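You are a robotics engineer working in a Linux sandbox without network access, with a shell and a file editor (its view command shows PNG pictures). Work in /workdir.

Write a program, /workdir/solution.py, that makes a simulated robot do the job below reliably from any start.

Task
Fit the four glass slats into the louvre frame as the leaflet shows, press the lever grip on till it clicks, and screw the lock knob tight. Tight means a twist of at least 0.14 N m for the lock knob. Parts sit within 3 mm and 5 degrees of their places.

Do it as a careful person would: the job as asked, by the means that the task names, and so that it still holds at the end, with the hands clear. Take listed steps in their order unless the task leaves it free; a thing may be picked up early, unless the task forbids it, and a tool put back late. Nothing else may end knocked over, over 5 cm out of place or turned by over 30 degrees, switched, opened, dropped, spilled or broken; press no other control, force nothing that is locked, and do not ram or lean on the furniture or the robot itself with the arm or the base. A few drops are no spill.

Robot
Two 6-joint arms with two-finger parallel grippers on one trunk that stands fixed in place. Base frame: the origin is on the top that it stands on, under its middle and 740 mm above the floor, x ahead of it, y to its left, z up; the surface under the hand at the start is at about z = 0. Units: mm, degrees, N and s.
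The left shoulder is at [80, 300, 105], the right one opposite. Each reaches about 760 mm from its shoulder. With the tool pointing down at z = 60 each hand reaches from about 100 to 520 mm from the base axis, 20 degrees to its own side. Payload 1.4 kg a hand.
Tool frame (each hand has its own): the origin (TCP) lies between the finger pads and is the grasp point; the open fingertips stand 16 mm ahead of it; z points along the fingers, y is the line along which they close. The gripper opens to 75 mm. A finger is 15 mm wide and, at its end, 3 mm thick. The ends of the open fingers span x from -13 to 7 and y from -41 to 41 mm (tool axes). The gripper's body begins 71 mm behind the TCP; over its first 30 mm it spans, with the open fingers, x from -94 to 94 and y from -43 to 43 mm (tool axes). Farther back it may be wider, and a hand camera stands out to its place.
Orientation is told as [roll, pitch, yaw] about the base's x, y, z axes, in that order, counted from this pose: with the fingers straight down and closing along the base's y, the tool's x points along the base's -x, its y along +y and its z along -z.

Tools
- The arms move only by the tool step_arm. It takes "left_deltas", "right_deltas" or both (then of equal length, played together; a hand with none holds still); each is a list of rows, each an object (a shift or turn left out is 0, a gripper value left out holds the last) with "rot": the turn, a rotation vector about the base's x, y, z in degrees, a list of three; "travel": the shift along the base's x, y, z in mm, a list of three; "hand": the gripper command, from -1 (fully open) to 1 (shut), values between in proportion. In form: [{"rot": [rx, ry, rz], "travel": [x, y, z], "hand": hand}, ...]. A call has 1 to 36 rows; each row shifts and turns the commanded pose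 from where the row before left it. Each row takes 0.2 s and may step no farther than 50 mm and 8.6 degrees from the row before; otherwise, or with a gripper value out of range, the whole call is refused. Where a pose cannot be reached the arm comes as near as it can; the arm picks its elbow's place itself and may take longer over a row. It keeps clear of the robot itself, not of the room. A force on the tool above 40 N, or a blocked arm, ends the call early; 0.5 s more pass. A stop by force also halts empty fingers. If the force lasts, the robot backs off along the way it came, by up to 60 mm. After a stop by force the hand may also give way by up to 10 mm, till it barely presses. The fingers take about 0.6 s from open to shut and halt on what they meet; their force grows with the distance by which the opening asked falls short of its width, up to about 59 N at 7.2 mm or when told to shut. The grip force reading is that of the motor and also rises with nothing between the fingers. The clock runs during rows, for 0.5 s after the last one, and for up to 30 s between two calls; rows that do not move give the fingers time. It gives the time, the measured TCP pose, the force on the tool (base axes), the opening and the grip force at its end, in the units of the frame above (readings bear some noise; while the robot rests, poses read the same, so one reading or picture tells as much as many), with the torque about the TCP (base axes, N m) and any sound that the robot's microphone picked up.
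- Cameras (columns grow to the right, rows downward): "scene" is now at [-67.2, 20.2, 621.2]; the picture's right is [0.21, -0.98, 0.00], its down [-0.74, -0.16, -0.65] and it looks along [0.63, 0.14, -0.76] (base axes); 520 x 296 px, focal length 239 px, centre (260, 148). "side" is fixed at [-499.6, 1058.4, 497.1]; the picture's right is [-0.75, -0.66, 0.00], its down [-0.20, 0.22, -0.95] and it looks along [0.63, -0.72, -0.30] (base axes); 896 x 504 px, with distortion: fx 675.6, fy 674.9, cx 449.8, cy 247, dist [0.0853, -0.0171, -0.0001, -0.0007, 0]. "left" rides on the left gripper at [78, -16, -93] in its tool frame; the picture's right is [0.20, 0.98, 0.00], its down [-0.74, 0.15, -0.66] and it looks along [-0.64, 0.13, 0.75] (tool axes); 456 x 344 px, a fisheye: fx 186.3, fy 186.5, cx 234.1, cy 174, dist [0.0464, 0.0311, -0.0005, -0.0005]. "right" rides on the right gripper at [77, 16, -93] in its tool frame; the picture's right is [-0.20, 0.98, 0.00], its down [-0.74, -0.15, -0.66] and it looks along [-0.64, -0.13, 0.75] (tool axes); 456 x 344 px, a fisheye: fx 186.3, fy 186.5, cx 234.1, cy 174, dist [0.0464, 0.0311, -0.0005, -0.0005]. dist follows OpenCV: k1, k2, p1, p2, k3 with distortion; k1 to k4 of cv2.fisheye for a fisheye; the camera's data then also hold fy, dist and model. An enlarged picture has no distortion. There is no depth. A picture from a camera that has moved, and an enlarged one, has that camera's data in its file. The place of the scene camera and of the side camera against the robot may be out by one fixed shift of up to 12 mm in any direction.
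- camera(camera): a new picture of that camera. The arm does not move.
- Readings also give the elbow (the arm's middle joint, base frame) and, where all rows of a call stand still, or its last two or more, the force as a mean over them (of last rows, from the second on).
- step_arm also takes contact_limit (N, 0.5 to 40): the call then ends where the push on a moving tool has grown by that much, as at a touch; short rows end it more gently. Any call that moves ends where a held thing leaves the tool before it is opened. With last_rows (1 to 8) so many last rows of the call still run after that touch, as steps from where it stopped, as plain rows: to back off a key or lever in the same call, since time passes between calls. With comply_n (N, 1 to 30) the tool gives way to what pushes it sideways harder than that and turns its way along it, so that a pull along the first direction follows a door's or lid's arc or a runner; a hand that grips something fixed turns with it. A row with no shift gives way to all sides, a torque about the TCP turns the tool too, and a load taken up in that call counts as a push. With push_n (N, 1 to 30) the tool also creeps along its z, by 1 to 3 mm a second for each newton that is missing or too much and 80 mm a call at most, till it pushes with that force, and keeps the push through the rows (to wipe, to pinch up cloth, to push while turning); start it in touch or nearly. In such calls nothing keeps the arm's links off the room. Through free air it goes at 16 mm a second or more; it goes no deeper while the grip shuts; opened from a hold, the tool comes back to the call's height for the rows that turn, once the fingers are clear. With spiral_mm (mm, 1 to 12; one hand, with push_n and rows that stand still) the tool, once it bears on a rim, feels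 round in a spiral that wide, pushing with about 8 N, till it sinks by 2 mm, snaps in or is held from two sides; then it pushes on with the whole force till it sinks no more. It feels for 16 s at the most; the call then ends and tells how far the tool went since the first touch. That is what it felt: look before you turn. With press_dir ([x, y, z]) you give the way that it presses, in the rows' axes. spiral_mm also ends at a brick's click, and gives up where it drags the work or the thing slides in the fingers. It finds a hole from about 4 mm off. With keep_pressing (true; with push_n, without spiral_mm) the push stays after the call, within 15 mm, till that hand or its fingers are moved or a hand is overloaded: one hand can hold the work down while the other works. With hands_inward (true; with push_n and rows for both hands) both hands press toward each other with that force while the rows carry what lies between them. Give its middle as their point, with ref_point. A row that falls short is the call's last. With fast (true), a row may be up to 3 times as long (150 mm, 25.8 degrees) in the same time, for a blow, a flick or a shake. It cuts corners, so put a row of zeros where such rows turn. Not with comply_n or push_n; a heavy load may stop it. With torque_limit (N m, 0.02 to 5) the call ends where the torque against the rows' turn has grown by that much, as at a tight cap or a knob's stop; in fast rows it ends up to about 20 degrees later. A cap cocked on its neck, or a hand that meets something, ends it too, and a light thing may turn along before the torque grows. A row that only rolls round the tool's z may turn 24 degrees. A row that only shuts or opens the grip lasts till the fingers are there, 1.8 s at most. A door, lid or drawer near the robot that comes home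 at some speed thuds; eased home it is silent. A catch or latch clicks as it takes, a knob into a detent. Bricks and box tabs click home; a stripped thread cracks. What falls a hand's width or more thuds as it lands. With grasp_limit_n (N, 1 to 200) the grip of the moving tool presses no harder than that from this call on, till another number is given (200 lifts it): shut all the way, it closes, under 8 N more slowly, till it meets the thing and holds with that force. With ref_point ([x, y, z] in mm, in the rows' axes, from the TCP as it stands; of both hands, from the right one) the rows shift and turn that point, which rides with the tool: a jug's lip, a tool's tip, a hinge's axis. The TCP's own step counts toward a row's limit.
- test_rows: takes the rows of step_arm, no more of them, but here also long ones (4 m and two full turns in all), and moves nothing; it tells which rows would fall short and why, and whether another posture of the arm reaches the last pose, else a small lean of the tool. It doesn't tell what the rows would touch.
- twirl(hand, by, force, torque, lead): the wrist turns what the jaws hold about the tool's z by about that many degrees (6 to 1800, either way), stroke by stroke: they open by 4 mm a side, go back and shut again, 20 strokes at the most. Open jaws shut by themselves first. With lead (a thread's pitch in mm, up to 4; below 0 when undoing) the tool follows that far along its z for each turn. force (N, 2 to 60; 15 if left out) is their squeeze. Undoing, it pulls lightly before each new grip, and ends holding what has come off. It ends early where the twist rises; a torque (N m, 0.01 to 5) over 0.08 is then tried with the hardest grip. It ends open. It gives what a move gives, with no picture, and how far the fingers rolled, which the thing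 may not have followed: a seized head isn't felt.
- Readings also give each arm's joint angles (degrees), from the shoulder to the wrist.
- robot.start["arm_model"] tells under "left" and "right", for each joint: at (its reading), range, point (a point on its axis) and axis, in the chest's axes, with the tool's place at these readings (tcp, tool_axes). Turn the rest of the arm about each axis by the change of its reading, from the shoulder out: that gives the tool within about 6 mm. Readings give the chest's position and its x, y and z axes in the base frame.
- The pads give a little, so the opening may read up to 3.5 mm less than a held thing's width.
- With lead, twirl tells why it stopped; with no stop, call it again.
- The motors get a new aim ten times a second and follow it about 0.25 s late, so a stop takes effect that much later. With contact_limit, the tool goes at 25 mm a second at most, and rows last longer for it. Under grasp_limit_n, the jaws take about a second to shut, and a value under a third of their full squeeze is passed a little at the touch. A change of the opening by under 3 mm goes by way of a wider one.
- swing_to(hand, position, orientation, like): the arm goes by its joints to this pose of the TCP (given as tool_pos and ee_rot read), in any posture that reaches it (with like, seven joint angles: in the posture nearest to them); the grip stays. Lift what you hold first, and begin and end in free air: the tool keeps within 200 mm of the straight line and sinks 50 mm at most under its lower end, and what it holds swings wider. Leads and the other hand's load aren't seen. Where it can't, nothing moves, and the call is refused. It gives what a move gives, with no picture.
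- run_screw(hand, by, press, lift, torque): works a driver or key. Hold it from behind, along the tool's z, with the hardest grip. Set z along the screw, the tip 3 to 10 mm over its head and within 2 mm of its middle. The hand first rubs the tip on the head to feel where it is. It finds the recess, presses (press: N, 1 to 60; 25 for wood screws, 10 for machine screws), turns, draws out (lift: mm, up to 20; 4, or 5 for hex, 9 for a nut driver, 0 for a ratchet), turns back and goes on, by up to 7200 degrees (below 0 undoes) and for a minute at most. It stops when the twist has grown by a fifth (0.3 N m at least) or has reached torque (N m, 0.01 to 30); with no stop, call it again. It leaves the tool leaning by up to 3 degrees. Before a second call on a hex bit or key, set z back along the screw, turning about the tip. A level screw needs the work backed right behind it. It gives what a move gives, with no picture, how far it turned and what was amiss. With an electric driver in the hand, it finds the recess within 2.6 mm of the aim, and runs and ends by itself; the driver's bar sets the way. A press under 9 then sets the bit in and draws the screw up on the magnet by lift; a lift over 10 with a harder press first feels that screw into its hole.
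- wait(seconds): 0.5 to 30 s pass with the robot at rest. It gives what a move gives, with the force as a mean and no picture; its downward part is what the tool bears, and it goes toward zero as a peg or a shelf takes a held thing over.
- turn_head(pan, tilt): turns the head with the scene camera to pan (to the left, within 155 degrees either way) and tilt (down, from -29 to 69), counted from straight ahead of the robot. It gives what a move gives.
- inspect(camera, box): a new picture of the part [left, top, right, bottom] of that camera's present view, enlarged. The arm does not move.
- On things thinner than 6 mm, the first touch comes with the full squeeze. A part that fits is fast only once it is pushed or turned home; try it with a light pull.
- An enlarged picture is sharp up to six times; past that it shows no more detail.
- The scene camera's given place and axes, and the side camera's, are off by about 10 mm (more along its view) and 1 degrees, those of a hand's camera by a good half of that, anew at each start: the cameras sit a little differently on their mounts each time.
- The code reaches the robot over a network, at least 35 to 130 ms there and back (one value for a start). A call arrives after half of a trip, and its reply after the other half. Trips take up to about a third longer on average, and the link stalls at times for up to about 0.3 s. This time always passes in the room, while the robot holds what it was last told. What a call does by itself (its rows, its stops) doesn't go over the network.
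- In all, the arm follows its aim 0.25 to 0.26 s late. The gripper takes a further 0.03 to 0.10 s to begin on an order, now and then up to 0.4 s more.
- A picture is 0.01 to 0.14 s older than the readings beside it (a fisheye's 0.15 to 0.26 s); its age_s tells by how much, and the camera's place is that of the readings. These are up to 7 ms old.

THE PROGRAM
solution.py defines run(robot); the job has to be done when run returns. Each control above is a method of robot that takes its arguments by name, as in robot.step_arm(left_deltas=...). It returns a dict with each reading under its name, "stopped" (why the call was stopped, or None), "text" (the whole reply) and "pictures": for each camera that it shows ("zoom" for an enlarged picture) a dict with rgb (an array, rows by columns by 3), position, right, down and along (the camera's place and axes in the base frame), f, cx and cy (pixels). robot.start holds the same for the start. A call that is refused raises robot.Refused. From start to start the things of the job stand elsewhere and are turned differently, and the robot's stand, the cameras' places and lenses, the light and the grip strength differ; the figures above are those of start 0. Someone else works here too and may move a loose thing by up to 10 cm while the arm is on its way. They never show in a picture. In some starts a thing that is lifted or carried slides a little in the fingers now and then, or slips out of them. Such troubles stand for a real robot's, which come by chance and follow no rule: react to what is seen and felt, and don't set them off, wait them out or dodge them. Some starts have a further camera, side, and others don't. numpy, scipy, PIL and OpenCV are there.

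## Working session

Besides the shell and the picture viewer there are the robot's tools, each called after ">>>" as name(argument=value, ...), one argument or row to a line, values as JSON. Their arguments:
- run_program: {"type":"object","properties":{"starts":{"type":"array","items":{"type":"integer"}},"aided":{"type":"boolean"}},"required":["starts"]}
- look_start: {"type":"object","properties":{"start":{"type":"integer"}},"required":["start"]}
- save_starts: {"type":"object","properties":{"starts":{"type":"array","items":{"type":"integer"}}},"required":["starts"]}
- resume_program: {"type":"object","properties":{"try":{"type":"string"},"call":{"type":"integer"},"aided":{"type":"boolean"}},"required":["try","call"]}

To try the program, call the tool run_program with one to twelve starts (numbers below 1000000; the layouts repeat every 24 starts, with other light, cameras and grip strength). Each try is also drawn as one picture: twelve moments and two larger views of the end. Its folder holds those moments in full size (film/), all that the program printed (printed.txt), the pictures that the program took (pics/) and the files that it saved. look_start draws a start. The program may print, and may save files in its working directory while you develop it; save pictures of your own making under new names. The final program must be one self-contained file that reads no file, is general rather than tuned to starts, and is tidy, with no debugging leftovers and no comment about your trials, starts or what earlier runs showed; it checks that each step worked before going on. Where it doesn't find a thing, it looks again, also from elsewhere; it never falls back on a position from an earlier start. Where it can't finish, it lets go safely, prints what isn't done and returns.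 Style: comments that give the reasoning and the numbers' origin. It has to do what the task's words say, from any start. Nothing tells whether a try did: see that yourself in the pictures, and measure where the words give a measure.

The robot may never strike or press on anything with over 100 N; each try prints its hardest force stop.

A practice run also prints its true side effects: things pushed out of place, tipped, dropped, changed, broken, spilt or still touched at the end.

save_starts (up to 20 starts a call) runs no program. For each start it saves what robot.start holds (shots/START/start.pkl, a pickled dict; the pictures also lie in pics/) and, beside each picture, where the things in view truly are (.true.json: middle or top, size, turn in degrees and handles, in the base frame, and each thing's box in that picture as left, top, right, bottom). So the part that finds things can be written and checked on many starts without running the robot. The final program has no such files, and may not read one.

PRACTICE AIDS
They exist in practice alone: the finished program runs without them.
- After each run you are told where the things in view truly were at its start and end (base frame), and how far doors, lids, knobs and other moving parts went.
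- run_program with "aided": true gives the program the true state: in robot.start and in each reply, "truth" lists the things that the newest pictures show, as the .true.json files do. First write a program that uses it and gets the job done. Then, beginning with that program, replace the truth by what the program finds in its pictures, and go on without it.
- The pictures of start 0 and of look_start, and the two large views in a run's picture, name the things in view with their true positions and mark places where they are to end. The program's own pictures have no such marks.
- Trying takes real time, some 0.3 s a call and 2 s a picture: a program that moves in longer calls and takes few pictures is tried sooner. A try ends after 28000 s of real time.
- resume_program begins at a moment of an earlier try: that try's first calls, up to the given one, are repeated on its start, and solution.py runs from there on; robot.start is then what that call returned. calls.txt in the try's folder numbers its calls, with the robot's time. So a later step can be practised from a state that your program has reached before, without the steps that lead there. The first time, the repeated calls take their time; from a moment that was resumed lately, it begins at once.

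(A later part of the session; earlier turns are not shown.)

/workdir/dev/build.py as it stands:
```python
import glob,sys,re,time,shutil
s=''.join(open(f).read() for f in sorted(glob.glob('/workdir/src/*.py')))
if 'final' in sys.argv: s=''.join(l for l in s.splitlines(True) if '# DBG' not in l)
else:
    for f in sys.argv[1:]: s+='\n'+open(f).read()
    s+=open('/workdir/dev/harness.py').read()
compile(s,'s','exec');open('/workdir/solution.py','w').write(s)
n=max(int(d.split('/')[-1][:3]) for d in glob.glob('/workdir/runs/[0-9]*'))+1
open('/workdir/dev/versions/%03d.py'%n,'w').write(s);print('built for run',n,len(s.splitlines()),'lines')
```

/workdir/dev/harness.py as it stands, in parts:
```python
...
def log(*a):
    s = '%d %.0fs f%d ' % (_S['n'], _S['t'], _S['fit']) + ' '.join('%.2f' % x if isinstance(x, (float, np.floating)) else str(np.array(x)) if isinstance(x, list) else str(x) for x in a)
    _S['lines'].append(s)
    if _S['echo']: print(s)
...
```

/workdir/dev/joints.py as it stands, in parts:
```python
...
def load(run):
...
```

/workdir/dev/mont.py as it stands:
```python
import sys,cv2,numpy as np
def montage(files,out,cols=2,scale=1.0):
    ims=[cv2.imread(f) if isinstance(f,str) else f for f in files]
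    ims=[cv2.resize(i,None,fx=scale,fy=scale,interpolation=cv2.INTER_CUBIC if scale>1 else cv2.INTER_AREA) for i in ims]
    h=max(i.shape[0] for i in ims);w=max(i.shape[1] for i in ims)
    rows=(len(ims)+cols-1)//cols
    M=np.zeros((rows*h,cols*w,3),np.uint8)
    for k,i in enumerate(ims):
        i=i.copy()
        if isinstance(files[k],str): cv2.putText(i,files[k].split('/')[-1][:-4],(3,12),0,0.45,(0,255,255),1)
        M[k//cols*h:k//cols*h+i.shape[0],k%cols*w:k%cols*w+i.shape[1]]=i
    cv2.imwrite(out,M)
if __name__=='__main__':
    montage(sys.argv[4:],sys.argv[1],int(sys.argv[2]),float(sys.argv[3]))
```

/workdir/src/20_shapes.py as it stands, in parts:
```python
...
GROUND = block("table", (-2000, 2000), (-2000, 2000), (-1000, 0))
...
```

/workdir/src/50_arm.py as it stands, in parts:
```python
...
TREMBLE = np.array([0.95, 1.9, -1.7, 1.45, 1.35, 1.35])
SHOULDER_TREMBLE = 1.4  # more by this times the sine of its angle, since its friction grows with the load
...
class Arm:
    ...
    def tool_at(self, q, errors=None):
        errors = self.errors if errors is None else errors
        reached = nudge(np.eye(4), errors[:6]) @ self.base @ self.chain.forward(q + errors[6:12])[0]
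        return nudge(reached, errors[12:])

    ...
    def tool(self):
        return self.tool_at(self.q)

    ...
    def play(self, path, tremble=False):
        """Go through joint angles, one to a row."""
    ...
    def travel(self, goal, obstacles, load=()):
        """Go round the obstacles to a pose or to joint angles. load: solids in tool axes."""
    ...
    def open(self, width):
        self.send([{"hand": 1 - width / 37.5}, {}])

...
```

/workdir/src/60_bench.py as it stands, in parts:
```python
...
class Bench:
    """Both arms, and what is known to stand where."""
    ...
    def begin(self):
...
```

View /tmp/a.png

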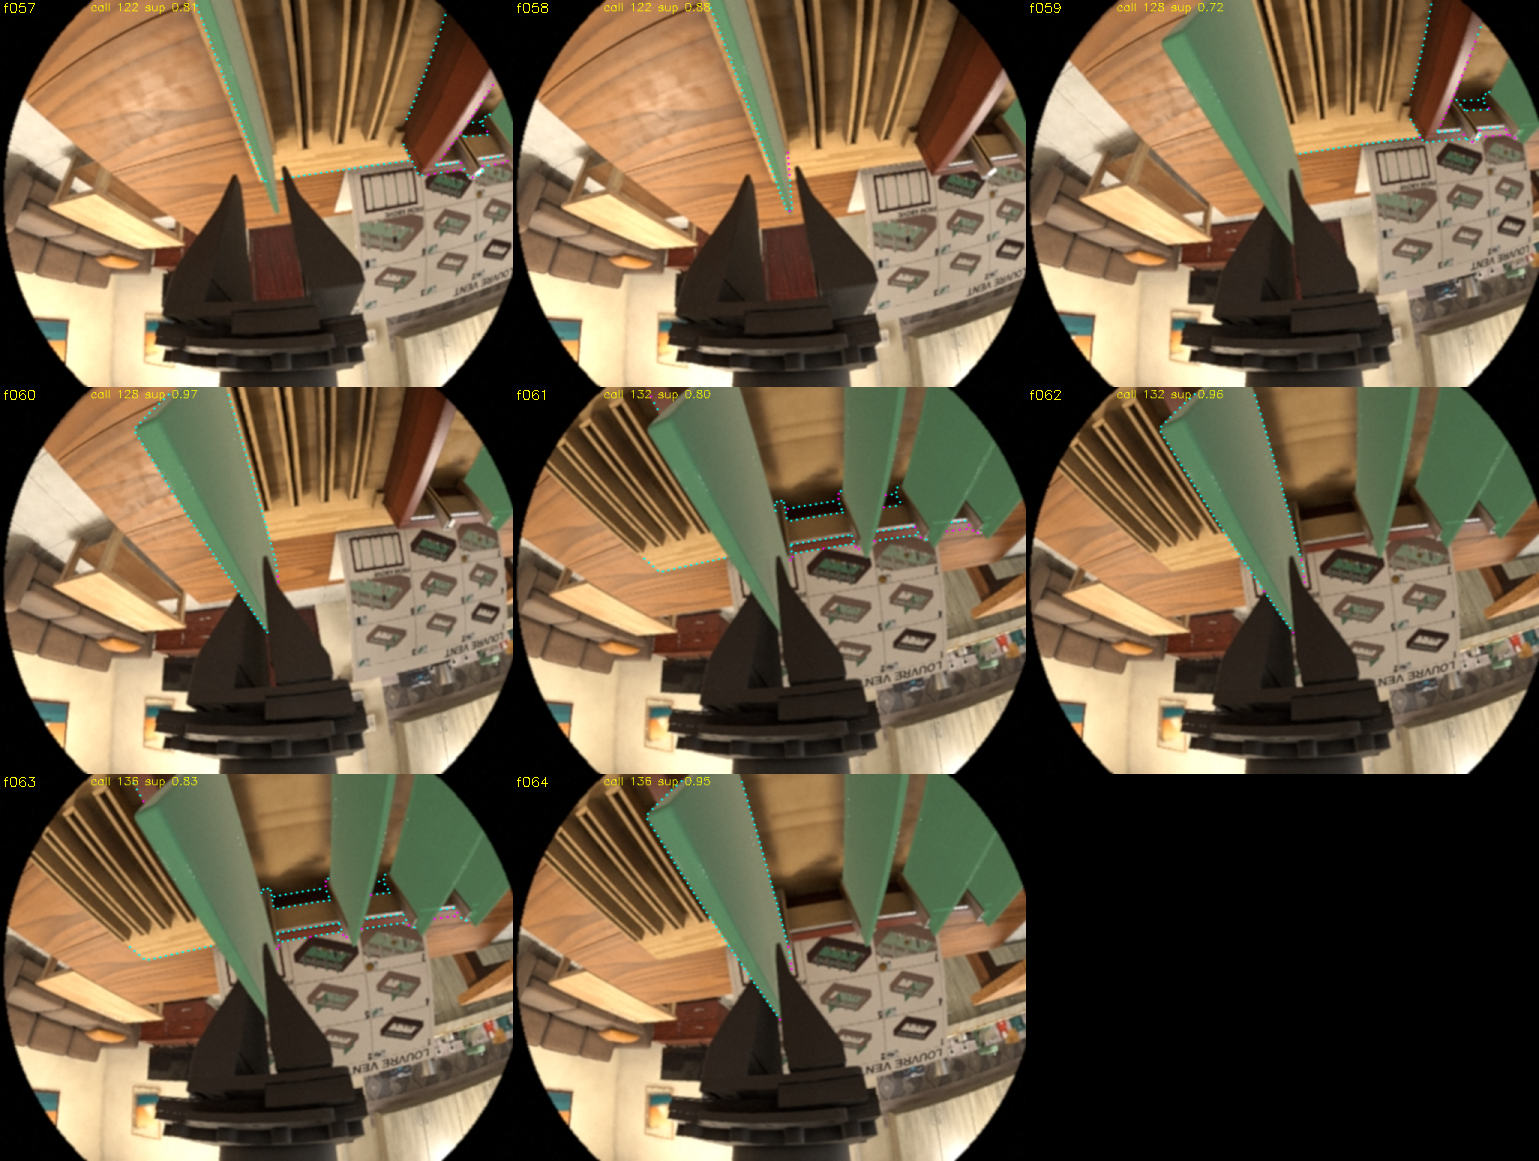

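```bash
cd /workdir && python3 dev/joints.py 019_start55 78 92; echo; python3 dev/joints.py 019_start55 47 53; python3 - <<'E'
import pickle
rec=pickle.load(open(f'/workdir/runs/019_start55/rec.pkl','rb'))
import numpy as np
np.set_printoptions(precision=1,suppress=True,linewidth=200)
for r in rec[83][1]['left_deltas']: print(np.array(r['travel']),np.array(r['rot']))
print(rec[83][2]['text'])
E
```

```text
78 step 36 0.8 q [ 68.32  50.42  27.72  84.11 124.6   57.2 ] q-qc [-0.42 -1.97  2.33 -1.12 -1.14 -0.54] tau/K [-0.41  0.45  0.75  6.55  0.25 -1.19]
79 step 3 0.6 q [ 68.3   50.8   26.8   84.39 124.61  57.31] q-qc [-0.54 -1.73  1.57 -0.89 -1.17 -0.52] tau/K [-0.37  0.08  0.32  3.5   0.63 -0.73]
80 step 13 0.6 q [ 68.69  49.95  33.15  80.43 125.8   57.81] q-qc [-0.15 -0.32  2.14 -1.33  0.02 -0.03] tau/K [ 0.25 -0.37 -0.56 -4.29 -0.08  0.56]
82 step 12 nan q [ 68.49  49.68  34.49  80.3  125.6   57.7 ] q-qc [-0.14 -0.47  2.84 -1.47  0.03 -0.01] tau/K [ 0.27 -0.36 -0.58 -4.57  0.03  0.7 ]
83 step 12 0.5 q [ 68.83  51.89  27.33  83.66 125.48  57.79] q-qc [ 0.04  0.93 -1.73  0.45  0.04  0.03] tau/K [-0.08 -0.12 -0.29 -2.87  0.52  0.3 ]
84 step 12 0.7 q [ 68.6   49.27  35.22  80.35 125.4   57.69] q-qc [-0.08 -0.77  3.16 -1.63 -0.03 -0.06] tau/K [ 0.21 -0.41 -0.65 -5.    0.13  0.81]
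85 step 12 0.6 q [ 68.82  50.5   30.51  82.81 125.39  58.11] q-qc [ 0.1  -0.2   0.25  0.05 -0.08  0.32] tau/K [ 0.24  0.04 -0.04 -0.74 -0.85  0.34]
86 step 23 0.6 q [ 68.93  45.61  52.13  67.12 125.49  58.2 ] q-qc [ 0.26  0.28  0.87 -0.13 -0.01  0.53] tau/K [ 0.26  0.62  0.77  4.06 -1.46 -0.4 ]
87 step 12 0.6 q [ 68.54  45.77  50.65  67.47 125.4   57.59] q-qc [ 0.08  0.83 -0.65  0.54 -0.08  0.29] tau/K [ 0.37 -0.32 -0.69 -4.95 -0.51  0.93]
88 step 12 0.6 q [ 68.48  44.63  52.74  66.53 125.41  57.49] q-qc [-0.08  0.11  0.37  0.1  -0.13  0.06] tau/K [ 0.01 -0.32 -0.32 -1.37  0.41  0.4 ]
89 step 12 0.6 q [ 68.66  44.97  51.62  67.04 125.42  57.79] q-qc [-0.01  0.17 -0.47  0.49 -0.15  0.21] tau/K [ 0.09 -0.22 -0.25 -1.13  0.06  0.07]
90 step 2 0.7 q [ 68.67  45.01  51.52  66.41 125.1   58.02] q-qc [-0.    0.22 -0.57 -0.13 -0.46  0.44] tau/K [-0.21  0.13  0.12  0.2   0.89  0.02]
91 step 13 0.6 q [ 68.43  48.1   38.49  78.07 124.89  57.92] q-qc [-0.24 -0.8   2.71 -0.86 -0.69  0.35] tau/K [ 0.12  0.9   0.78  3.32 -1.36 -0.23]
92 step 2 0.7 q [ 68.43  48.1   38.49  78.07 124.89  57.92] q-qc [-0.24 -0.8   2.71 -0.86 -0.69  0.35] tau/K [-0.07  1.09  0.87  2.99 -0.98  0.02]

47 step 34 0.6 q [ 61.63  41.82  40.9   80.87 114.19  52.4 ] q-qc [-0.43 -1.25  1.07 -0.6  -1.14 -0.62] tau/K [-0.15  0.2   0.8   7.46  0.05 -1.13]
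48 step 13 0.6 q [ 61.91  41.82  44.62  78.41 115.1   52.8 ] q-qc [-0.15 -0.3   1.69 -0.91 -0.23 -0.22] tau/K [-0.15  0.31  0.11 -0.62  0.1   0.1 ]
50 step 12 nan q [ 61.76  41.89  43.3   78.51 114.92  52.91] q-qc [-0.13 -0.13  0.72 -0.89 -0.17 -0.07] tau/K [-0.22  0.59  0.71  3.9   0.08 -0.31]
51 step 12 0.6 q [ 62.27  43.22  41.43  80.52 115.3   53.4 ] q-qc [ 0.38  0.47 -0.62  0.27  0.11  0.38] tau/K [-0.02 -0.27 -0.42 -2.96  0.55  0.44]
52 step 12 0.6 q [ 61.51  42.65  42.97  79.01 114.91  52.68] q-qc [-0.02  0.25  0.04 -0.5  -0.1  -0.02] tau/K [ 0.14 -0.02 -0.05 -0.43 -0.6   0.21]
53 step 12 0.6 q [ 61.79  42.65  43.01  79.67 114.99  53.01] q-qc [ 0.13  0.22  0.2  -0.06 -0.08  0.17] tau/K [ 0.14 -0.08 -0.18 -1.45 -0.2   0.14]
[ 2.6  2.1 21.1] [-2.6  0.1 -0.7]
[ -8.2  -6.7 -33.1] [ 4.3 -0.4  1. ]
[ 8.2  6.7 33.1] [-4.3  0.4 -1. ]
[ -8.2  -6.7 -33.1] [ 4.3 -0.4  1. ]
[ 8.2  6.7 33.1] [-4.3  0.4 -1. ]
[ -8.2  -6.7 -33.1] [ 4.3 -0.4  1. ]
[ 8.2  6.7 33.1] [-4.3  0.4 -1. ]
[ -8.2  -6.7 -33.1] [ 4.3 -0.4  1. ]
[ 8.2  6.7 33.1] [-4.3  0.4 -1. ]
[ -8.2  -6.7 -33.1] [ 4.3 -0.4  1. ]
[ 4.2  3.  16.5] [-2.2  0.3 -0.5]
[0. 0. 0.] [0. 0. 0.]
time: 220.4
left_tool_pos: [303.3, -144.9, 145.2]
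left_ee_rot: [3.3, -38.8, -6.7]
left_ft_force: [1.3, -1.9, 0.6]
left_moment: [0.04, 0.0, 0.0]
left_width: 27.6
left_grip_force: 0.0
left_joint angles: [68.8, 51.9, 0.0, 27.3, 83.6, 125.5, 57.8]
left_elbow: [142.0, 88.0, 268.1]
right_tool_pos: [162.6, -478.8, 204.8]
right_ee_rot: [0.0, -20.1, -60.4]
right_ft_force: [0.9, -0.8, 0.0]
right_moment: [-0.01, 0.01, 0.0]
right_width: 74.9
right_grip_force: 0.1
right_joint angles: [-60.1, -19.9, 0.0, 102.1, 77.7, 90.1, 0.3]
right_elbow: [24.8, -240.2, 353.0]
left joints allow a turn about the tool's z of: [0.0, -60.0]
chest position: [0.1, 0.0, 105.2]
chest axes: [[1.0, 0.0, 0.0], [0.0, 1.0, 0.0], [0.0, 0.0, 1.0]]
head pan, tilt: [12.0, 51.9]
```

```bash
cd /workdir && cat > dev/exp11.py <<'E'
def run(robot):
    b=Bench(robot);b.begin();a=b.arms[0]
    def tr(q,amps,size,still=2):
        a.play(np.vstack([q+np.outer(np.array(amps)*(-1)**np.arange(len(amps))[::-1],size)]+[q]*(still-1)))
    for q in ([-20,45,30,80,120,55.],[-20,38,50,70,120,55.]):
        q=np.array(q);a.travel(q,[GROUND])
        S=TREMBLE+np.eye(6)[1]*SHOULDER_TREMBLE*np.sin(np.radians(q[1]))
        for name,amps,size in (('std',[1]*10,S),('0.7',[1]*10,S*[1,.7,.7,1,1,1]),('taper',np.linspace(1.15,.4,10),S),('same',[1]*10,S*[1,.6,-.9,1,1,1]),('sametaper',np.linspace(1.15,.4,10),S*[1,.7,-1,1,1,1])):
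            for d in (0,0,0,1,-1,1,0):
                w=q+d*np.array([0,-.5,1.5,-.5,0,0]);t=a.reply['time']
                tr(w,amps,size);log('R',q[2],name,d,a.q-w,a.tool[:3,3]-a.tool_at(w)[:3,3],a.reply['time']-t)
E
python3 dev/build.py dev/exp11.py
```

```text
built for run 20 1560 lines
```

>>> run_program(
  starts=[55,48],
  aided=true,
)

```text
start 55: the program ran to its end; ended at 250 s after 78 calls; force stops 0; side effects: none; picture: runs/020_start55/film.png
truly, at the start (base frame, mm): glass slat middle [315.0, -60.0, 62.0], turned -90.0 degrees; glass slat middle [315.0, -103.0, 62.0], turned -90.0 degrees; glass slat middle [315.0, -146.0, 62.0], turned -90.0 degrees; glass slat middle [315.0, -189.0, 62.0], turned -90.0 degrees; lever grip middle [398.0, 520.0, 10.0], turned -178.0 degrees; lock knob middle [424.0, 443.0, 21.0], turned -136.0 degrees; louvre frame middle [315.0, 190.0, 68.0], turned -90.0 degrees; louvre work board middle [335.0, 140.0, 17.0], turned -90.0 degrees; louvre leaflet middle [632.0, 114.0, 133.0], turned -90.0 degrees
truly, at the end (base frame, mm): glass slat middle [315.0, -60.0, 62.0], turned -90.0 degrees; glass slat middle [315.0, -103.0, 62.0], turned -90.0 degrees; glass slat middle [315.0, -146.0, 62.0], turned -90.0 degrees; glass slat middle [315.0, -189.0, 62.0], turned -90.0 degrees; lever grip middle [398.0, 520.0, 10.0], turned -178.0 degrees; lock knob middle [424.0, 443.0, 21.0], turned -136.0 degrees; louvre frame middle [315.0, 190.0, 68.0], turned -90.0 degrees; louvre leaflet middle [632.0, 114.0, 133.0], turned -90.0 degrees

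start 48: the program ran to its end; ended at 251 s after 78 calls; force stops 0; side effects: none; picture: runs/020_start48/film.png
truly, at the start (base frame, mm): glass slat middle [365.0, -60.0, 62.0], turned -90.0 degrees; glass slat middle [365.0, -103.0, 62.0], turned -90.0 degrees; glass slat middle [365.0, -146.0, 62.0], turned -90.0 degrees; glass slat middle [365.0, -189.0, 62.0], turned -90.0 degrees; lever grip middle [250.0, 520.0, 10.0], turned 179.0 degrees; lock knob middle [318.0, 512.0, 13.0], turned -46.0 degrees; louvre frame middle [365.0, 190.0, 68.0], turned -90.0 degrees; louvre work board middle [385.0, 140.0, 17.0], turned -90.0 degrees; louvre leaflet middle [679.0, 128.0, 133.0], turned -92.0 degrees; stove work board middle [425.0, -240.0, -239.0], turned 0.0 degrees; canoe work board middle [425.0, 140.0, -189.0], turned 0.0 degrees
truly, at the end (base frame, mm): glass slat middle [365.0, -60.0, 62.0], turned -90.0 degrees; glass slat middle [365.0, -103.0, 62.0], turned -90.0 degrees; glass slat middle [365.0, -146.0, 62.0], turned -90.0 degrees; glass slat middle [365.0, -189.0, 62.0], turned -90.0 degrees; lever grip middle [250.0, 520.0, 10.0], turned 179.0 degrees; lock knob middle [318.0, 512.0, 13.0], turned -46.0 degrees; louvre frame middle [365.0, 190.0, 68.0], turned -90.0 degrees; louvre leaflet middle [679.0, 128.0, 133.0], turned -92.0 degrees; louvre work board middle [385.0, 140.0, 17.0], turned -90.0 degrees
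```

```bash
cd /workdir && grep ' R ' runs/020_start55/log.txt | cut -d' ' -f5- | awk '{$1=$1};1'; python3 - <<'E'
import re,numpy as np,collections
np.set_printoptions(precision=2,suppress=True,linewidth=200)
D=collections.defaultdict(list)
for l in open('/workdir/runs/020_start48/log.txt'):
    if ' R ' in l:
        w=l.replace('[',' ').replace(']',' ').split();D[w[4],w[5]].append(list(map(float,w[7:16])))
for k,v in D.items(): print(k,np.mean(v,0)[[1,2,3,6,7,8]],np.std(v,0)[[1,2,3,6,7,8]])
E
```

```text
30.00 std 0 [ 0.18 1.06 -0.77 0.99 0. 0.4 ] [ 0.1 -1.84 -6.22] 3.00
30.00 std 0 [ 0.18 1.58 -0.9 0.91 0.2 0.2 ] [ 0.82 -0.82 -9.75] 3.00
30.00 std 0 [-0.1 -0.21 -0.38 0.03 0.1 -0.11] [-0.4 1.17 3.76] 3.10
30.00 std 1 [-0. -1.05 3. -0.84 0.01 0.2 ] [-3.61 -1.37 -5.71] 3.00
30.00 std -1 [ 0.16 -1.83 4.3 -1.88 0.02 0.29] [-2.1 -2.35 -4.44] 3.00
30.00 std 1 [-0.02 -0.31 -0.51 0.19 0.09 0.18] [-0.3 0.26 5.15] 3.00
30.00 std 0 [-0.07 -0.26 0.33 -0.17 -0.08 0.09] [-0.39 0.24 0.67] 3.00
30.00 0.7 0 [-0.07 -0.08 0.05 0.36 -0.02 0.01] [-1.76 -0.1 -0.12] 3.00
30.00 0.7 0 [ 0.06 2.11 -4.49 1.91 0.11 0.2 ] [3.38 0.99 2.85] 3.00
30.00 0.7 0 [-0.03 1.51 -2.46 1.65 -0.01 0.1 ] [ 0.04 0.19 -2.23] 2.90
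30.00 0.7 1 [-0.04 1.17 -2.21 1.2 0.01 0.2 ] [0.93 0.68 0.07] 3.00
30.00 0.7 -1 [-0.05 -0.08 1.11 -0.69 0.02 -0.01] [ 0.36 0.67 -4.12] 3.10
30.00 0.7 1 [ 0.06 0.42 -1. 0.29 0.02 0.2 ] [ 1.61 -0.02 1.28] 3.10
30.00 0.7 0 [ 0.03 -0.08 -0.43 0.54 0.12 0.2 ] [-1.26 -0.51 2.25] 3.00
30.00 taper 0 [-0.08 0.06 -0.59 0.76 -0.1 -0.08] [-1.96 -0.26 1.47] 3.00
30.00 taper 0 [-0.03 0.32 1.02 -0.09 -0.1 -0.1 ] [-1.1 -0.36 -7.94] 3.00
30.00 taper 0 [-0.11 1.21 1.09 0.08 -0.11 -0.09] [ -1.12 0.35 -16.04] 3.00
30.00 taper 1 [-0.11 1.21 0.1 0.29 -0.19 -0.1 ] [ -0. 0.48 -11.22] 2.90
30.00 taper -1 [-0.18 -0.27 0.71 -0.4 -0.11 -0.01] [-0.67 1.17 -0.92] 3.10
30.00 taper 1 [-0.11 0.94 -1.7 1.27 -0.1 -0.08] [-0.84 0.46 -0.83] 3.00
30.00 taper 0 [-0.08 -0.34 -0.12 -0.3 -0.1 -0.1 ] [0.58 0.68 3.83] 3.00
30.00 same 0 [ 0.13 -2.18 6.32 -2.49 0.12 0.11] [ -4.76 -2.7 -11.33] 2.90
30.00 same 0 [-0.01 0.03 -0.67 0.42 0.09 0.11] [-0.49 0.17 2.67] 3.00
30.00 same 0 [ 0.29 0.4 -1.4 0.91 0.31 0.39] [ 0.51 -1.73 2.95] 3.00
30.00 same 1 [ 0.19 0.68 -3.19 1.43 0.12 0.3 ] [ 1.85 -0.88 9.06] 3.00
30.00 same -1 [ 0.02 0.5 -3.17 1.55 0.11 0.09] [-0.12 0.11 10.08] 3.00
30.00 same 1 [ 0.19 1.34 -3.65 1.84 0.2 0.21] [ 1.85 -0.58 5.3 ] 2.90
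30.00 same 0 [-0.12 -0.16 3.42 -0.69 0.01 -0.1 ] [ -4.41 -0.49 -15.44] 3.00
30.00 sametaper 0 [-0.08 0.09 -0.41 -0.11 -0.1 -0.2 ] [0.87 0.88 1.45] 3.60
30.00 sametaper 0 [ 0.15 -0.18 -0.89 0.61 0.11 -0.01] [-0.6 -1.26 5.45] 3.80
30.00 sametaper 0 [-0.02 1.82 -5.38 2.4 -0.09 0. ] [2.29 0.79 8.97] 3.60
30.00 sametaper 1 [ 0.07 0.97 -2.12 1.3 -0.08 0.09] [ 0.62 -0.72 1.05] 3.60
30.00 sametaper -1 [ 0.08 -1.11 0.71 -0.58 0.1 0.2 ] [-0.33 -0.62 6.57] 3.50
30.00 sametaper 1 [ 0.17 1.8 -2.01 1.88 0.01 0.1 ] [-0.39 -1.74 -7.14] 3.60
30.00 sametaper 0 [ 0.1 0.12 -0.29 0.2 0.09 0.01] [ 0.2 -0.62 0.27] 3.60
50.00 std 0 [ 0.14 0.54 -1.46 1.03 0.09 0.11] [ 0.89 -0.78 2.26] 3.00
50.00 std 0 [ 0.03 0.72 -0.89 0.6 0.02 0.19] [ 0.89 0.05 -1.75] 3.00
50.00 std 0 [-0.01 0.41 -0.39 0.49 0.11 0.09] [-0.62 0.17 -1.74] 2.90
50.00 std 1 [-0.09 0.52 -1.19 0.59 -0.01 0.11] [1.06 1.2 1.45] 3.10
50.00 std -1 [ 0.18 -0.1 0.34 -0.16 0.2 0.29] [ 0.32 -1.08 -0.63] 3.00
50.00 std 1 [ 0.14 0.72 -0.56 0.42 0.12 0.3 ] [ 1.03 -0.61 -3.24] 3.00
50.00 std 0 [ 0.13 1.53 -2.78 1.31 0.19 0.2 ] [3.87 0.74 0.96] 3.00
50.00 0.7 0 [-0.01 1.4 -2.57 1.63 0. 0. ] [1.61 0.71 0.45] 2.90
50.00 0.7 0 [ 0.03 1.29 -1.97 1.18 0.07 0.01] [ 1.74 0.6 -1.31] 3.00
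50.00 0.7 0 [ 0.19 1.16 -2.89 1.85 0.1 0.3 ] [ 2.24 -0.67 3.93] 3.00
50.00 0.7 1 [ 0.13 1.3 -1.14 0.96 0.09 0.11] [ 0.84 -0.61 -5.47] 3.00
50.00 0.7 -1 [-0. 0.7 -1.59 1.11 0.01 0.09] [0.48 0.21 1.48] 3.00
50.00 0.7 1 [ 0.01 1.2 -1.18 0.91 -0.01 -0.1 ] [ 0.6 0.11 -4.45] 3.00
50.00 0.7 0 [-0. 0.7 -1.07 0.63 0.01 0.19] [ 1.11 0.4 -0.75] 2.90
50.00 taper 0 [ 0.01 0.25 -2. 0.86 -0.09 0.02] [2.24 0.5 7.57] 3.00
50.00 taper 0 [ 0.06 0.2 -1.2 0.9 -0.08 0.09] [ 0.29 -0.73 3.65] 3.00
50.00 taper 0 [ 0.1 0.81 -1.07 0.83 -0.01 0. ] [ 0.72 -0.7 -1.84] 3.00
50.00 taper 1 [ 0.03 0.69 -1.15 0.84 -0.08 0.11] [ 0.74 -0.26 -0.47] 3.00
50.00 taper -1 [ 0.05 0.34 -1.55 0.83 -0.08 0.08] [ 1.41 -0.19 4.5 ] 3.00
50.00 taper 1 [ 0.1 0.82 -1.56 1.13 -0.1 0.2 ] [ 1.22 -0.88 0.36] 2.90
50.00 taper 0 [ 0.1 0.92 -2.41 1.18 -0.11 0. ] [ 3.05 -0.1 3.94] 3.00
50.00 same 0 [ 0.19 0.91 -1.29 0.51 0.1 0.29] [ 3. -0.49 -1.05] 3.00
50.00 same 0 [ 0.13 0.89 -0.48 0.23 0.18 0.19] [ 1.5 -0.18 -4.86] 3.20
50.00 same 0 [0.27 0.83 0.01 0.88 0.19 0.2 ] [-1.79 -2.66 -7.63] 2.90
50.00 same 1 [-0.05 1.1 -0.5 0.3 0.01 0. ] [ 0.77 0.78 -6.66] 3.00
50.00 same -1 [ 0.01 0.2 -0.78 1.02 -0.01 0. ] [-1.6 -0.7 1.38] 3.00
50.00 same 1 [ 0.16 0.37 -0.29 0.43 0.11 0.18] [ 0.03 -1.21 -1.87] 3.00
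50.00 same 0 [ 0.28 0.21 -0.12 1.37 0.19 0.4 ] [-3.5 -3.48 -2.45] 3.00
50.00 sametaper 0 [ 0.01 0.68 -1.42 1.09 -0.01 0. ] [ 0.18 -0.02 0.74] 3.50
50.00 sametaper 0 [ 0.06 0.64 -1.19 0.86 0.03 0.19] [ 0.75 -0.3 0.22] 3.60
50.00 sametaper 0 [ 0.16 0.44 -0.78 0.89 0.11 0.19] [-0.31 -1.35 -0.34] 3.60
50.00 sametaper 1 [ 0.2 0.3 -1.33 0.86 0.1 0.12] [ 1.26 -1.11 3.83] 3.60
50.00 sametaper -1 [-0. 0.96 -0.89 0.84 0.11 0.1 ] [-0.19 0.22 -4.04] 3.60
50.00 sametaper 1 [ 0.1 1.03 -0.01 0.37 0.01 0.1 ] [-0.24 -1.03 -8.75] 3.60
50.00 sametaper 0 [-0. 0.51 -0.67 0.73 -0.09 0.1 ] [-0.39 -0.41 -1.45] 3.50
('30.00', 'std') [ 0.8  -0.28  0.28  0.71 -0.19 -5.51] [0.48 1.15 0.48 1.56 1.4  5.26]
('30.00', '0.7') [ 0.82 -0.44  0.14  1.28  0.29 -4.7 ] [1.03 2.62 0.67 3.86 1.32 6.65]
('30.00', 'taper') [ 0.92 -0.65  0.62  0.06 -0.21 -5.21] [0.75 1.17 0.63 1.02 0.77 3.23]
('30.00', 'same') [-0.11 -0.2   0.01 -0.14  0.31  2.01] [1.35 3.24 1.31 3.67 0.8  6.55]
('30.00', 'sametaper') [ 0.78 -1.64  0.88  0.82 -0.38  0.87] [0.66 1.21 0.5  1.65 0.8  2.89]
('50.00', 'std') [ 0.63 -1.    0.6   1.02 -0.08 -0.28] [0.56 1.42 0.62 2.08 0.74 2.51]
('50.00', '0.7') [ 0.43 -0.66  0.6   0.53 -1.39 -0.44] [0.22 0.42 0.18 0.82 0.77 2.9 ]
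('50.00', 'taper') [ 0.4  -0.85  0.54  0.59 -0.15  0.79] [0.28 0.81 0.35 1.16 0.72 4.56]
('50.00', 'same') [ 0.38  0.38  0.3  -1.5  -1.36 -5.2 ] [0.29 0.85 0.44 1.45 1.66 4.51]
('50.00', 'sametaper') [ 0.05 -0.21  0.19  0.16 -0.47  0.66] [0.21 0.76 0.24 1.54 0.6  3.88]
```

```bash
cd /workdir && cat > /tmp/t5.py <<'E'
import sys;sys.path.insert(0,'/workdir/dev')
from joints import *
import glob,os
A=[]
for d in sorted(glob.glob('/workdir/runs/019_*')):
    if not os.path.exists(d+'/rec.pkl'): continue
    for o in load(os.path.basename(d)):
        if o['n'] in (12,13) and o['name']=='step_arm': A.append(np.r_[o['q'],o['q']-o['qc']])
A=np.array(A)
for lo in range(20,130,10):
    m=(A[:,2]>=lo)&(A[:,2]<lo+10)
    if m.sum()>2: print(lo,m.sum(),'sh %.0f'%A[m,1].mean(),np.nanmean(A[m,6:],0),np.nanstd(A[m,6:],0))
print()
for lo in range(-30,60,10):
    m=(A[:,1]>=lo)&(A[:,1]<lo+10)
    if m.sum()>2: print(lo,m.sum(),'el %.0f'%A[m,2].mean(),np.nanmean(A[m,6:],0),np.nanstd(A[m,6:],0))
E
python3 /tmp/t5.py; cat /tmp/t3.py; cat dev/lib.py
```

```text
30 22 sh 49 [ 0.01  0.49  0.35 -0.   -0.21  0.11] [0.11 0.7  1.37 0.75 0.27 0.17]
40 65 sh 40 [ 0.01  0.35  1.02  0.14 -0.8   0.06] [0.11 0.43 0.97 0.58 0.8  0.18]
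50 64 sh 35 [ 0.04  0.55  0.68  0.32 -0.59  0.06] [0.08 0.36 0.69 0.48 0.71 0.13]
60 56 sh 33 [ 0.02  0.47  0.51  0.14 -0.39  0.03] [0.1  0.7  0.66 0.62 0.56 0.14]
70 53 sh 28 [-0.06 -0.6  -0.3   1.08 -0.67 -0.01] [0.17 2.2  1.59 1.42 0.68 0.16]
80 38 sh 15 [ 0.05  0.6   0.5   0.32 -0.09  0.06] [0.11 0.42 0.58 0.51 0.42 0.16]
90 53 sh 3 [-0.01  0.32  0.57  0.25  0.17  0.1 ] [0.18 0.42 0.36 0.54 0.22 0.19]
100 63 sh -8 [0.04 0.44 0.43 0.68 0.12 0.1 ] [0.16 0.31 0.36 0.75 0.22 0.16]
110 76 sh -16 [ 0.09  0.39  0.52  0.88 -0.    0.05] [0.16 0.29 0.41 0.95 0.33 0.17]
120 46 sh -25 [ 0.11  0.45  0.58  1.5  -0.16  0.06] [0.18 0.22 0.33 1.08 0.32 0.16]

-30 52 el 122 [ 0.2   0.39  0.5   1.38 -0.14  0.13] [0.18 0.26 0.32 1.18 0.33 0.17]
-20 94 el 115 [0.03 0.39 0.54 0.93 0.01 0.02] [0.17 0.33 0.37 0.96 0.3  0.17]
-10 57 el 105 [0.04 0.43 0.53 0.54 0.16 0.08] [0.1  0.24 0.33 0.49 0.2  0.13]
0 43 el 96 [0.05 0.42 0.49 0.26 0.16 0.16] [0.16 0.4  0.51 0.4  0.24 0.16]
10 45 el 85 [-0.04  0.57  0.45  0.18 -0.14 -0.06] [0.11 0.46 0.49 0.59 0.34 0.17]
20 59 el 70 [ 0.04  0.66  0.77  0.33 -0.52  0.04] [0.09 0.51 0.52 0.68 0.56 0.15]
30 103 el 56 [ 0.02  0.55  0.82  0.34 -0.83  0.05] [0.1  0.42 0.8  0.57 0.82 0.15]
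40 91 el 51 [-0.02 -0.43 -0.08  0.4  -0.33  0.07] [0.15 1.71 1.53 1.29 0.57 0.15]
50 5 el 33 [ 0.06  0.76 -0.55  0.41 -0.24  0.25] [0.05 0.56 0.82 0.31 0.3  0.13]
exec(open('/workdir/dev/lib.py').read())
def log(*a): L.append(a)
for n in range(24):
    b,P,F=fake_bench(n);a=b.arms[0];L=[];out=[]
    t0=time.time()
    for p in (GRIP,KNOB):
        for k in range(5):
            try: arm,g,rest=plan_part(b,p)
            except Trouble as e: out.append(str(e));break
            out.append('%s %s l%d %s'%(p.name[-4:],arm.side[0],round(angle(-g[:3,2],Z)),'' if rest is None else '->(%d,%d) t%d'%(*rest[:2,3],round(angle(rest[:3,2],Z)))))
            if rest is None: break
            b.loose[p]=rest if angle(rest[:3,2],Z)>20 else shift([*rest[:2,3],p.half])
        del b.loose[p];b.fitted[p]=moved(p.body,p.seat)
    print(n,F[:2],out,np.array(stroke_range(b,a)),'%.1f'%(time.time()-t0))
import glob,json,pickle,sys,time,os
os.environ.setdefault('OMP_NUM_THREADS','1');os.environ.setdefault('OPENBLAS_NUM_THREADS','1')
for _f in sorted(glob.glob('/workdir/src/[1-8]*.py')): exec(compile(open(_f).read(),_f,'exec'))
def log(*a): print(*a)
sys.path.insert(0,'/workdir/dev')
from mont import montage
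np.set_printoptions(precision=2,suppress=True,linewidth=220)
def loadpic(f):
    d=json.load(open(f[:-4]+'.json')); d['rgb']=cv2.imread(f)[...,::-1].copy(); return d
def overlay(view,items,scale=2,text=''):
    im=cv2.resize(np.ascontiguousarray(view.rgb[...,::-1]).astype(np.uint8),None,fx=scale,fy=scale,interpolation=cv2.INTER_CUBIC)
    for body,T,others in items:
        o=Outline(view,body,T,list(others),4)
        if len(o.points)<1: continue
        off,lk=o.nearest_edges(2)
        for p,ok in zip(o.pixels,(abs(off)<1.2)&(lk>.15)):
            cv2.circle(im,tuple(np.round(((p+.5)*scale-.5)*16).astype(int)),14,(255,255,0) if ok else (255,0,255),-1,cv2.LINE_AA,4)
    cv2.putText(im,text,(3,14),0,0.5,(0,255,255),1)
    return im
def rpy(a): return Rotation.from_euler('xyz',a,degrees=True).as_matrix()@DOWN
def mkview(d):
    v=View.__new__(View);v.__dict__.update(d);return v
def bgr(v): return np.ascontiguousarray(v.rgb[...,::-1]).astype(np.uint8)
def mksolids(L): return [Solid(**d) for d in L]
class FakeRobot:
    def __init__(s,n): s.start=pickle.load(open(f'/workdir/shots/{n}/start.pkl','rb'))
def truth_of(n):
    out={}
    for f in glob.glob(f'/workdir/shots/{n}/pics/*.true.json'):
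        d=json.load(open(f))
        for t in (d if isinstance(d,list) else d.get('things',[])): out[t['name']]=t
    return out
def fake_bench(n,done=True):
    b=Bench(FakeRobot(n));tr=truth_of(n);F=np.array(tr['louvre frame']['centre'])*[1,1,0];P={}
    for a in b.arms: a.base=shift(-F)
    if done: b.racked={};b.fitted={s:moved(SLAT,seat_of(s)) for s in SLOTS}
    for p in (GRIP,KNOB):
        if p.name in tr:
            t=tr[p.name];P[p]=pose(rot(Z*90)@rot(Y*t['tilt']),np.array(t['centre'])-F);b.loose[p]=P[p]
    return b,P,F
def true_of(n): return ''
```

```bash
cd /workdir && cat > dev/exp11.py <<'E'
def run(robot):
    b=Bench(robot);b.begin();a=b.arms[0]
    def tr(q,amps,size,hold=1):
        a.play(np.vstack([q+np.outer(np.repeat(np.array(amps)*(-1)**np.arange(len(amps))[::-1],hold),size)]+[q]))
    def say(name): log('R',q[2],name,0,a.q-q,a.tool[:3,3]-a.tool_at(q)[:3,3],a.force,a.moment,a.reply['chest position'])
    q=np.array([-20,45,34,80,120,55.]);a.travel(q,[GROUND]);say('arrive')
    S=TREMBLE+np.eye(6)[1]*SHOULDER_TREMBLE*np.sin(np.radians(q[1]))
    for k in range(5):
        tr(q,[1]*10,S);say('std')
        a.play([q]*3);say('.still')
        tr(q,[1]*8,S*[1,0,0,1,1,1]);say('.wrist')
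    for name,amps,size,hold in (('shoulder',[1]*10,S*[1,1,0,1,1,1],1),('elbow',[1]*10,S*[1,0,1,1,1,1],1),('slow',[1.1,1,.9,.8,.7,.6],S,3),('slow.7',[.8,.75,.7,.65,.6,.55],S,2),('half',[1]*10,S*[1,.5,.5,1,1,1],1)):
        for k in range(5):
            tr(q,amps,size,hold);say(name)
    for j in (1,2):
        for d in (1,2,3,4,5,4,3,2,1,0,-1,-2,-3,-4,-5,-2,0):
            a.play([q+np.eye(6)[j]*d]);say('hyst%d_%d'%(j,d))
E
python3 dev/build.py dev/exp11.py
```

```text
built for run 21 1566 lines
```

>>> run_program(
  starts=[55],
  aided=true,
)

```text
start 55: the program ran to its end; ended at 191 s after 81 calls; force stops 0; side effects: none; picture: runs/021_start55/film.png
truly, at the start (base frame, mm): glass slat middle [315.0, -60.0, 62.0], turned -90.0 degrees; glass slat middle [315.0, -103.0, 62.0], turned -90.0 degrees; glass slat middle [315.0, -146.0, 62.0], turned -90.0 degrees; glass slat middle [315.0, -189.0, 62.0], turned -90.0 degrees; lever grip middle [398.0, 520.0, 10.0], turned -178.0 degrees; lock knob middle [424.0, 443.0, 21.0], turned -136.0 degrees; louvre frame middle [315.0, 190.0, 68.0], turned -90.0 degrees; louvre work board middle [335.0, 140.0, 17.0], turned -90.0 degrees; louvre leaflet middle [632.0, 114.0, 133.0], turned -90.0 degrees
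truly, at the end (base frame, mm): glass slat middle [315.0, -60.0, 62.0], turned -90.0 degrees; glass slat middle [315.0, -103.0, 62.0], turned -90.0 degrees; glass slat middle [315.0, -146.0, 62.0], turned -90.0 degrees; glass slat middle [315.0, -189.0, 62.0], turned -90.0 degrees; lever grip middle [398.0, 520.0, 10.0], turned -178.0 degrees; lock knob middle [424.0, 443.0, 21.0], turned -136.0 degrees; louvre frame middle [315.0, 190.0, 68.0], turned -90.0 degrees; louvre leaflet middle [632.0, 114.0, 133.0], turned -90.0 degrees
```

```bash
cd /workdir && grep ' R ' runs/021_start55/log.txt | cut -d' ' -f6- | awk '{$1=$1};1' | sed 's/\[ /[/g; s/,//g' | cut -d']' -f1-3
```

```text
arrive 0 [-0.35 -0.57 -0.48 0.21 -0.79 -0.6 ] [-1.25 0.64 6.3 ] [-6.3 -0.5 -2.8
std 0 [0.19 0.7 -0.97 0.95 -0.1 0.31] [0.21 -2.1 -2.01] [2.4 -0.1 1.8
.still 0 [0.19 0.67 -0.91 0.91 -0.1 0.29] [0.18 -2.12 -2.03] [2.3 1.4 1.6
.wrist 0 [-0.03 0.53 0.84 -0.16 0. -0.01] [-0.74 -0.03 -8.5 ] [-1.6 -1. -0.9
std 0 [-0.05 -0.8 2.3 -0.4 -0.09 0.11] [-4.04 -1.39 -4.62] [1.1 -0.3 0.1
.still 0 [-0.05 -0.81 2.29 -0.4 -0.09 0.1 ] [-4.04 -1.39 -4.52] [2.6 0.7 2. 
.wrist 0 [0.05 -0.58 0.1 0.18 -0.08 0.2 ] [-1.05 -1.16 4.1 ] [-1.5 -1.2 -1.9
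std 0 [-0.05 -0.76 1.26 -0.65 -0.08 0. ] [-1.01 -0.13 0.52] [-1.7 -0.1 -1.2
.still 0 [-0.05 -0.76 1.25 -0.66 -0.08 0. ] [-0.92 -0.13 0.62] [-3.1 -1. -0.7
.wrist 0 [0.01 -0.57 -0.55 0.35 -0.11 0.19] [-0.51 -0.7 7.11] [-5.4 -1.4 -2.7
std 0 [-0.13 1.36 -2.87 1.9 -0.08 0.09] [-0.37 0.75 1.01] [1.5 0.4 -0.2
.still 0 [-0.13 1.36 -2.86 1.91 -0.08 0.08] [-0.46 0.76 1.02] [0.6 -0.4 -0.3
.wrist 0 [-0.07 0.86 1.23 -0.2 -0.11 0.01] [-1.17 -0.13 -13.19] [5.2 0.9 1.8
std 0 [0.03 0.83 -1.79 0.58 -0.01 0.2 ] [2.51 0.61 1.5 ] [2.1 0.7 1.2
.still 0 [0.02 0.81 -1.72 0.56 -0. 0.2 ] [2.4 0.6 1.39] [2.2 0.4 2.1
.wrist 0 [-0.15 0.73 -0.07 0.71 -0.09 -0.11] [-2.34 0.23 -6.49] [3.4 0.8 1.2
shoulder 0 [0.07 0.86 -1.27 0.7 0.22 0.3 ] [1.03 0.28 -1.29] [-3.6 0. -1.4
shoulder 0 [-0.17 1.02 -2.21 0.67 -0. 0.01] [2.27 2.41 1.99] [1.8 0. 1.2
shoulder 0 [0.11 1.18 -0.6 0.11 0.11 0.11] [2.34 0.13 -6.82] [-2.7 0.2 -2.2
shoulder 0 [-0.14 1.13 -0.78 0.81 0.01 0.09] [-0.85 0.96 -6.29] [-0.5 -0.3 -0.8
shoulder 0 [-0.04 1.84 -1.95 1.34 0.21 0.1 ] [0.36 1.09 -6.69] [-0.8 0.4 -1.1
elbow 0 [-0.08 0.12 0.31 -0.31 -0.01 0. ] [0.33 0.89 -2.2 ] [2.9 1. 0.8
elbow 0 [0.07 -0.5 3.89 -1.52 -0. 0.11] [-2.74 -1.77 -14.01] [2.4 -0.4 0.1
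elbow 0 [-0.17 -0.29 -0.12 -0.04 -0.11 0.02] [-0.42 1.07 2.98] [-2.9 -1. -1.1
elbow 0 [-0.07 -0.21 -0.27 0.35 -0.08 0.19] [-1.01 -0.04 2.69] [-3.6 -1.2 -2.4
elbow 0 [-0.05 -0.23 -0.72 0.48 -0.08 0.2 ] [-0.56 -0.05 4.98] [0. -0.2 -0.7
slow 0 [-0.3 1.89 -3.39 2.12 -0.1 -0.3 ] [-0.59 2.38 -1.02] [3.4 0.8 1.5
slow 0 [0.02 0.36 -0.87 0.7 -0.01 0.2 ] [-0.27 -0.42 0.62] [0.9 -0.6 0.5
slow 0 [-0.26 0.87 -1.66 1.18 -0.28 0.09] [-0.79 1.18 -0.31] [0.6 -0.3 0.6
slow 0 [-0.14 -0.36 1.25 -0.66 -0.28 0.1 ] [-0.53 0.17 -2.89] [-2.4 -0.8 -1.8
slow 0 [0.4 0.36 -0.66 0.81 -0.02 0.71] [0.8 -3.8 -0.48] [2.3 -0.1 0.2
slow.7 0 [0.06 0.59 -1.29 0.72 0.12 0.2 ] [0.75 -0.02 0.98] [2.9 0.9 1.8
slow.7 0 [-0.04 0.1 1.15 -0.23 -0.08 -0.01] [-1.48 -0.42 -6.5 ] [3. 1.3 1.3
slow.7 0 [0.18 -0.79 1.78 -0.64 -0.09 0.41] [-0.96 -2.45 -1.91] [0.6 0.8 0.5
slow.7 0 [0.02 0.4 0.33 0.34 -0.01 0.3 ] [-1.21 -0.81 -5.3 ] [1.4 0.1 0.7
slow.7 0 [-0.01 -0.83 2.14 -1.01 -0.11 0.19] [-1.25 -0.75 -2.97] [-2.9 -0.7 -2.4
half 0 [0.04 -0.69 -0.09 0.31 -0.1 0.11] [-1.35 -1.21 5.79] [0.2 0.2 0.4
half 0 [-0.05 -0.27 -0.59 0.68 -0.1 0.09] [-1.66 -0.48 4.4 ] [-4. -0.7 -2.2
half 0 [-0.07 -0.19 -0.48 0.42 -0.07 0.19] [-0.84 0.04 3.5 ] [-2.1 -1. -1.7
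half 0 [-0.15 -0.42 1.78 -0.62 -0.08 0.01] [-2.27 0.32 -4.92] [4. 1.1 0.8
half 0 [-0.19 -0.24 0.29 -0.08 -0.19 -0. ] [-1.05 0.78 0.47] [-1.6 -0.8 -1.5
hyst1_1 0 [-0.05 -0.2 0.31 -0.08 -0.18 0.09] [-0.43 -0.24 -0. ] [-3.8 -0.2 -0.5
hyst1_2 0 [-0.03 1.51 -0.37 0.03 -0.19 0.08] [2.26 0.5 -10.91] [-4. -1.1 -1.9
hyst1_3 0 [-0.01 2.63 -1.1 0.58 -0.2 0.09] [2.71 0.49 -17.21] [-4.1 -1.3 -1.4
hyst1_4 0 [-0.03 3. -0.68 0.52 -0.19 0. ] [2.16 0.51 -22.3 ] [-2.9 -0.4 -0.9
hyst1_5 0 [-0.15 3.28 0.31 0.22 -0.19 0.01] [0.76 1.09 -29.21] [-3.8 -1.2 -1. 
hyst1_4 0 [-0.22 3.9 -0.2 0.29 -0.19 0. ] [1.72 2.09 -32.01] [-2.8 -1.4 -2.2
hyst1_3 0 [-0.22 3.75 -0.08 0.28 -0.2 0.02] [1.4 1.99 -31.29] [4.6 1.4 0.8
hyst1_2 0 [-0.14 3.59 -0.18 0.33 -0.19 0. ] [1.65 1.4 -29.52] [5.8 1.5 2.1
hyst1_1 0 [-0.14 3.04 -0.36 0.42 -0.2 0.01] [1.44 1.2 -24.09] [1.6 0.8 -0.9
hyst1_0 0 [-0.15 1.92 -0.38 0.41 -0.19 -0.01] [0.64 1.07 -14.7 ] [0.4 0.7 -0.4
hyst1_-1 0 [-0.12 -0.06 0.31 0.19 -0.18 0.08] [-1.57 -0.07 -1.4 ] [4.3 1.3 3. 
hyst1_-2 0 [-0.01 0.04 0.15 0.34 -0.1 0.08] [-1.41 -0.73 -1.49] [1.4 0.9 -0.7
hyst1_-3 0 [0. -2.16 0.32 0.2 -0.11 0.09] [-3.64 -1.78 16. ] [4.2 2.1 2.1
hyst1_-4 0 [-0.02 -2.01 -0.3 0.41 -0.1 0.01] [-3.24 -1.36 17.59] [-0.4 0.1 -0.9
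hyst1_-5 0 [-0.07 -3.97 0.53 0.12 -0.11 0.01] [-6.62 -2.18 29.81] [3.2 1. 0.5
hyst1_-2 0 [-0.06 -3.91 1.32 -0.27 -0.12 0.01] [-6.42 -2.27 25.79] [-1.7 -1.2 -0.8
hyst1_0 0 [-0.17 -1.29 0.62 -0.18 -0.18 -0. ] [-2.43 0.13 7.6 ] [-4.3 -1.1 -2.4
hyst2_1 0 [-0.16 -1.19 0.8 -0.22 -0.18 0.01] [-2.46 0.02 5.9 ] [-2.6 -0.1 -0.9
hyst2_2 0 [-0.24 -1.28 1.84 -0.27 -0.18 0.01] [-4.72 -0.18 1.41] [0.5 1.2 0.9
hyst2_3 0 [-0.11 -1.26 2.91 -0.31 -0.2 0.09] [-6.25 -2.02 -4.1 ] [-0.8 0. -0.1
hyst2_4 0 [-0.2 -1.3 3.93 -0.36 -0.19 0.08] [-8.69 -2.12 -8.81] [-0.1 0.7 0.8
hyst2_5 0 [-0.04 -0.86 4.01 0.09 -0.18 0.11] [-9.61 -3.87 -13.19] [-3.1 -1. -0.8
hyst2_4 0 [-0.15 -0.35 2.92 0.5 -0.17 0.09] [-8.73 -2.47 -12.29] [0.2 0.7 0.7
hyst2_3 0 [-0.14 -0.3 2.78 0.56 -0.18 0.09] [-8.55 -2.57 -12.11] [-2.3 -1.2 -1.6
hyst2_2 0 [-0.21 -0.27 1.74 0.64 -0.19 0.08] [-6.8 -1.3 -7.29] [-0.6 -0.8 -0.6
hyst2_1 0 [-0.21 -0.25 1.66 0.64 -0.19 0.09] [-6.61 -1.2 -7.08] [-2.3 -0.9 -0.8
hyst2_0 0 [0.01 -0.28 0.59 0.36 -0.11 0.11] [-2.57 -1.46 -1.11] [1.9 0.7 1.5
hyst2_-1 0 [-0.02 -0.19 0.38 0.36 -0.11 0.01] [-2.27 -0.98 -0.81] [-1.9 -0.3 -1.1
hyst2_-2 0 [-0.05 -0.18 -0.4 0.38 -0.13 0.01] [-0.88 -0.22 3. ] [-1.4 -0.5 -0.9
hyst2_-3 0 [-0.06 0.06 -3.62 0.5 -0.12 0.01] [4.91 2.07 17.27] [-1.7 -1.1 -0.8
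hyst2_-4 0 [-0.08 0.1 -3.78 0.53 -0.1 0.01] [5.03 2.37 17.79] [-2. -0.8 -1.2
hyst2_-5 0 [-0.1 0.25 -6.07 0.7 -0.1 0.01] [8.29 3.79 28.12] [-0.9 0.2 -0.7
hyst2_-2 0 [-0.02 -0.12 -2.4 0.12 -0.1 0.08] [4.14 1.42 12.98] [1.8 1.4 1.4
hyst2_0 0 [-0.04 -0.2 -0.5 0.09 -0.1 0.01] [0.44 0.27 4. ] [1.8 0.2 0.9
```

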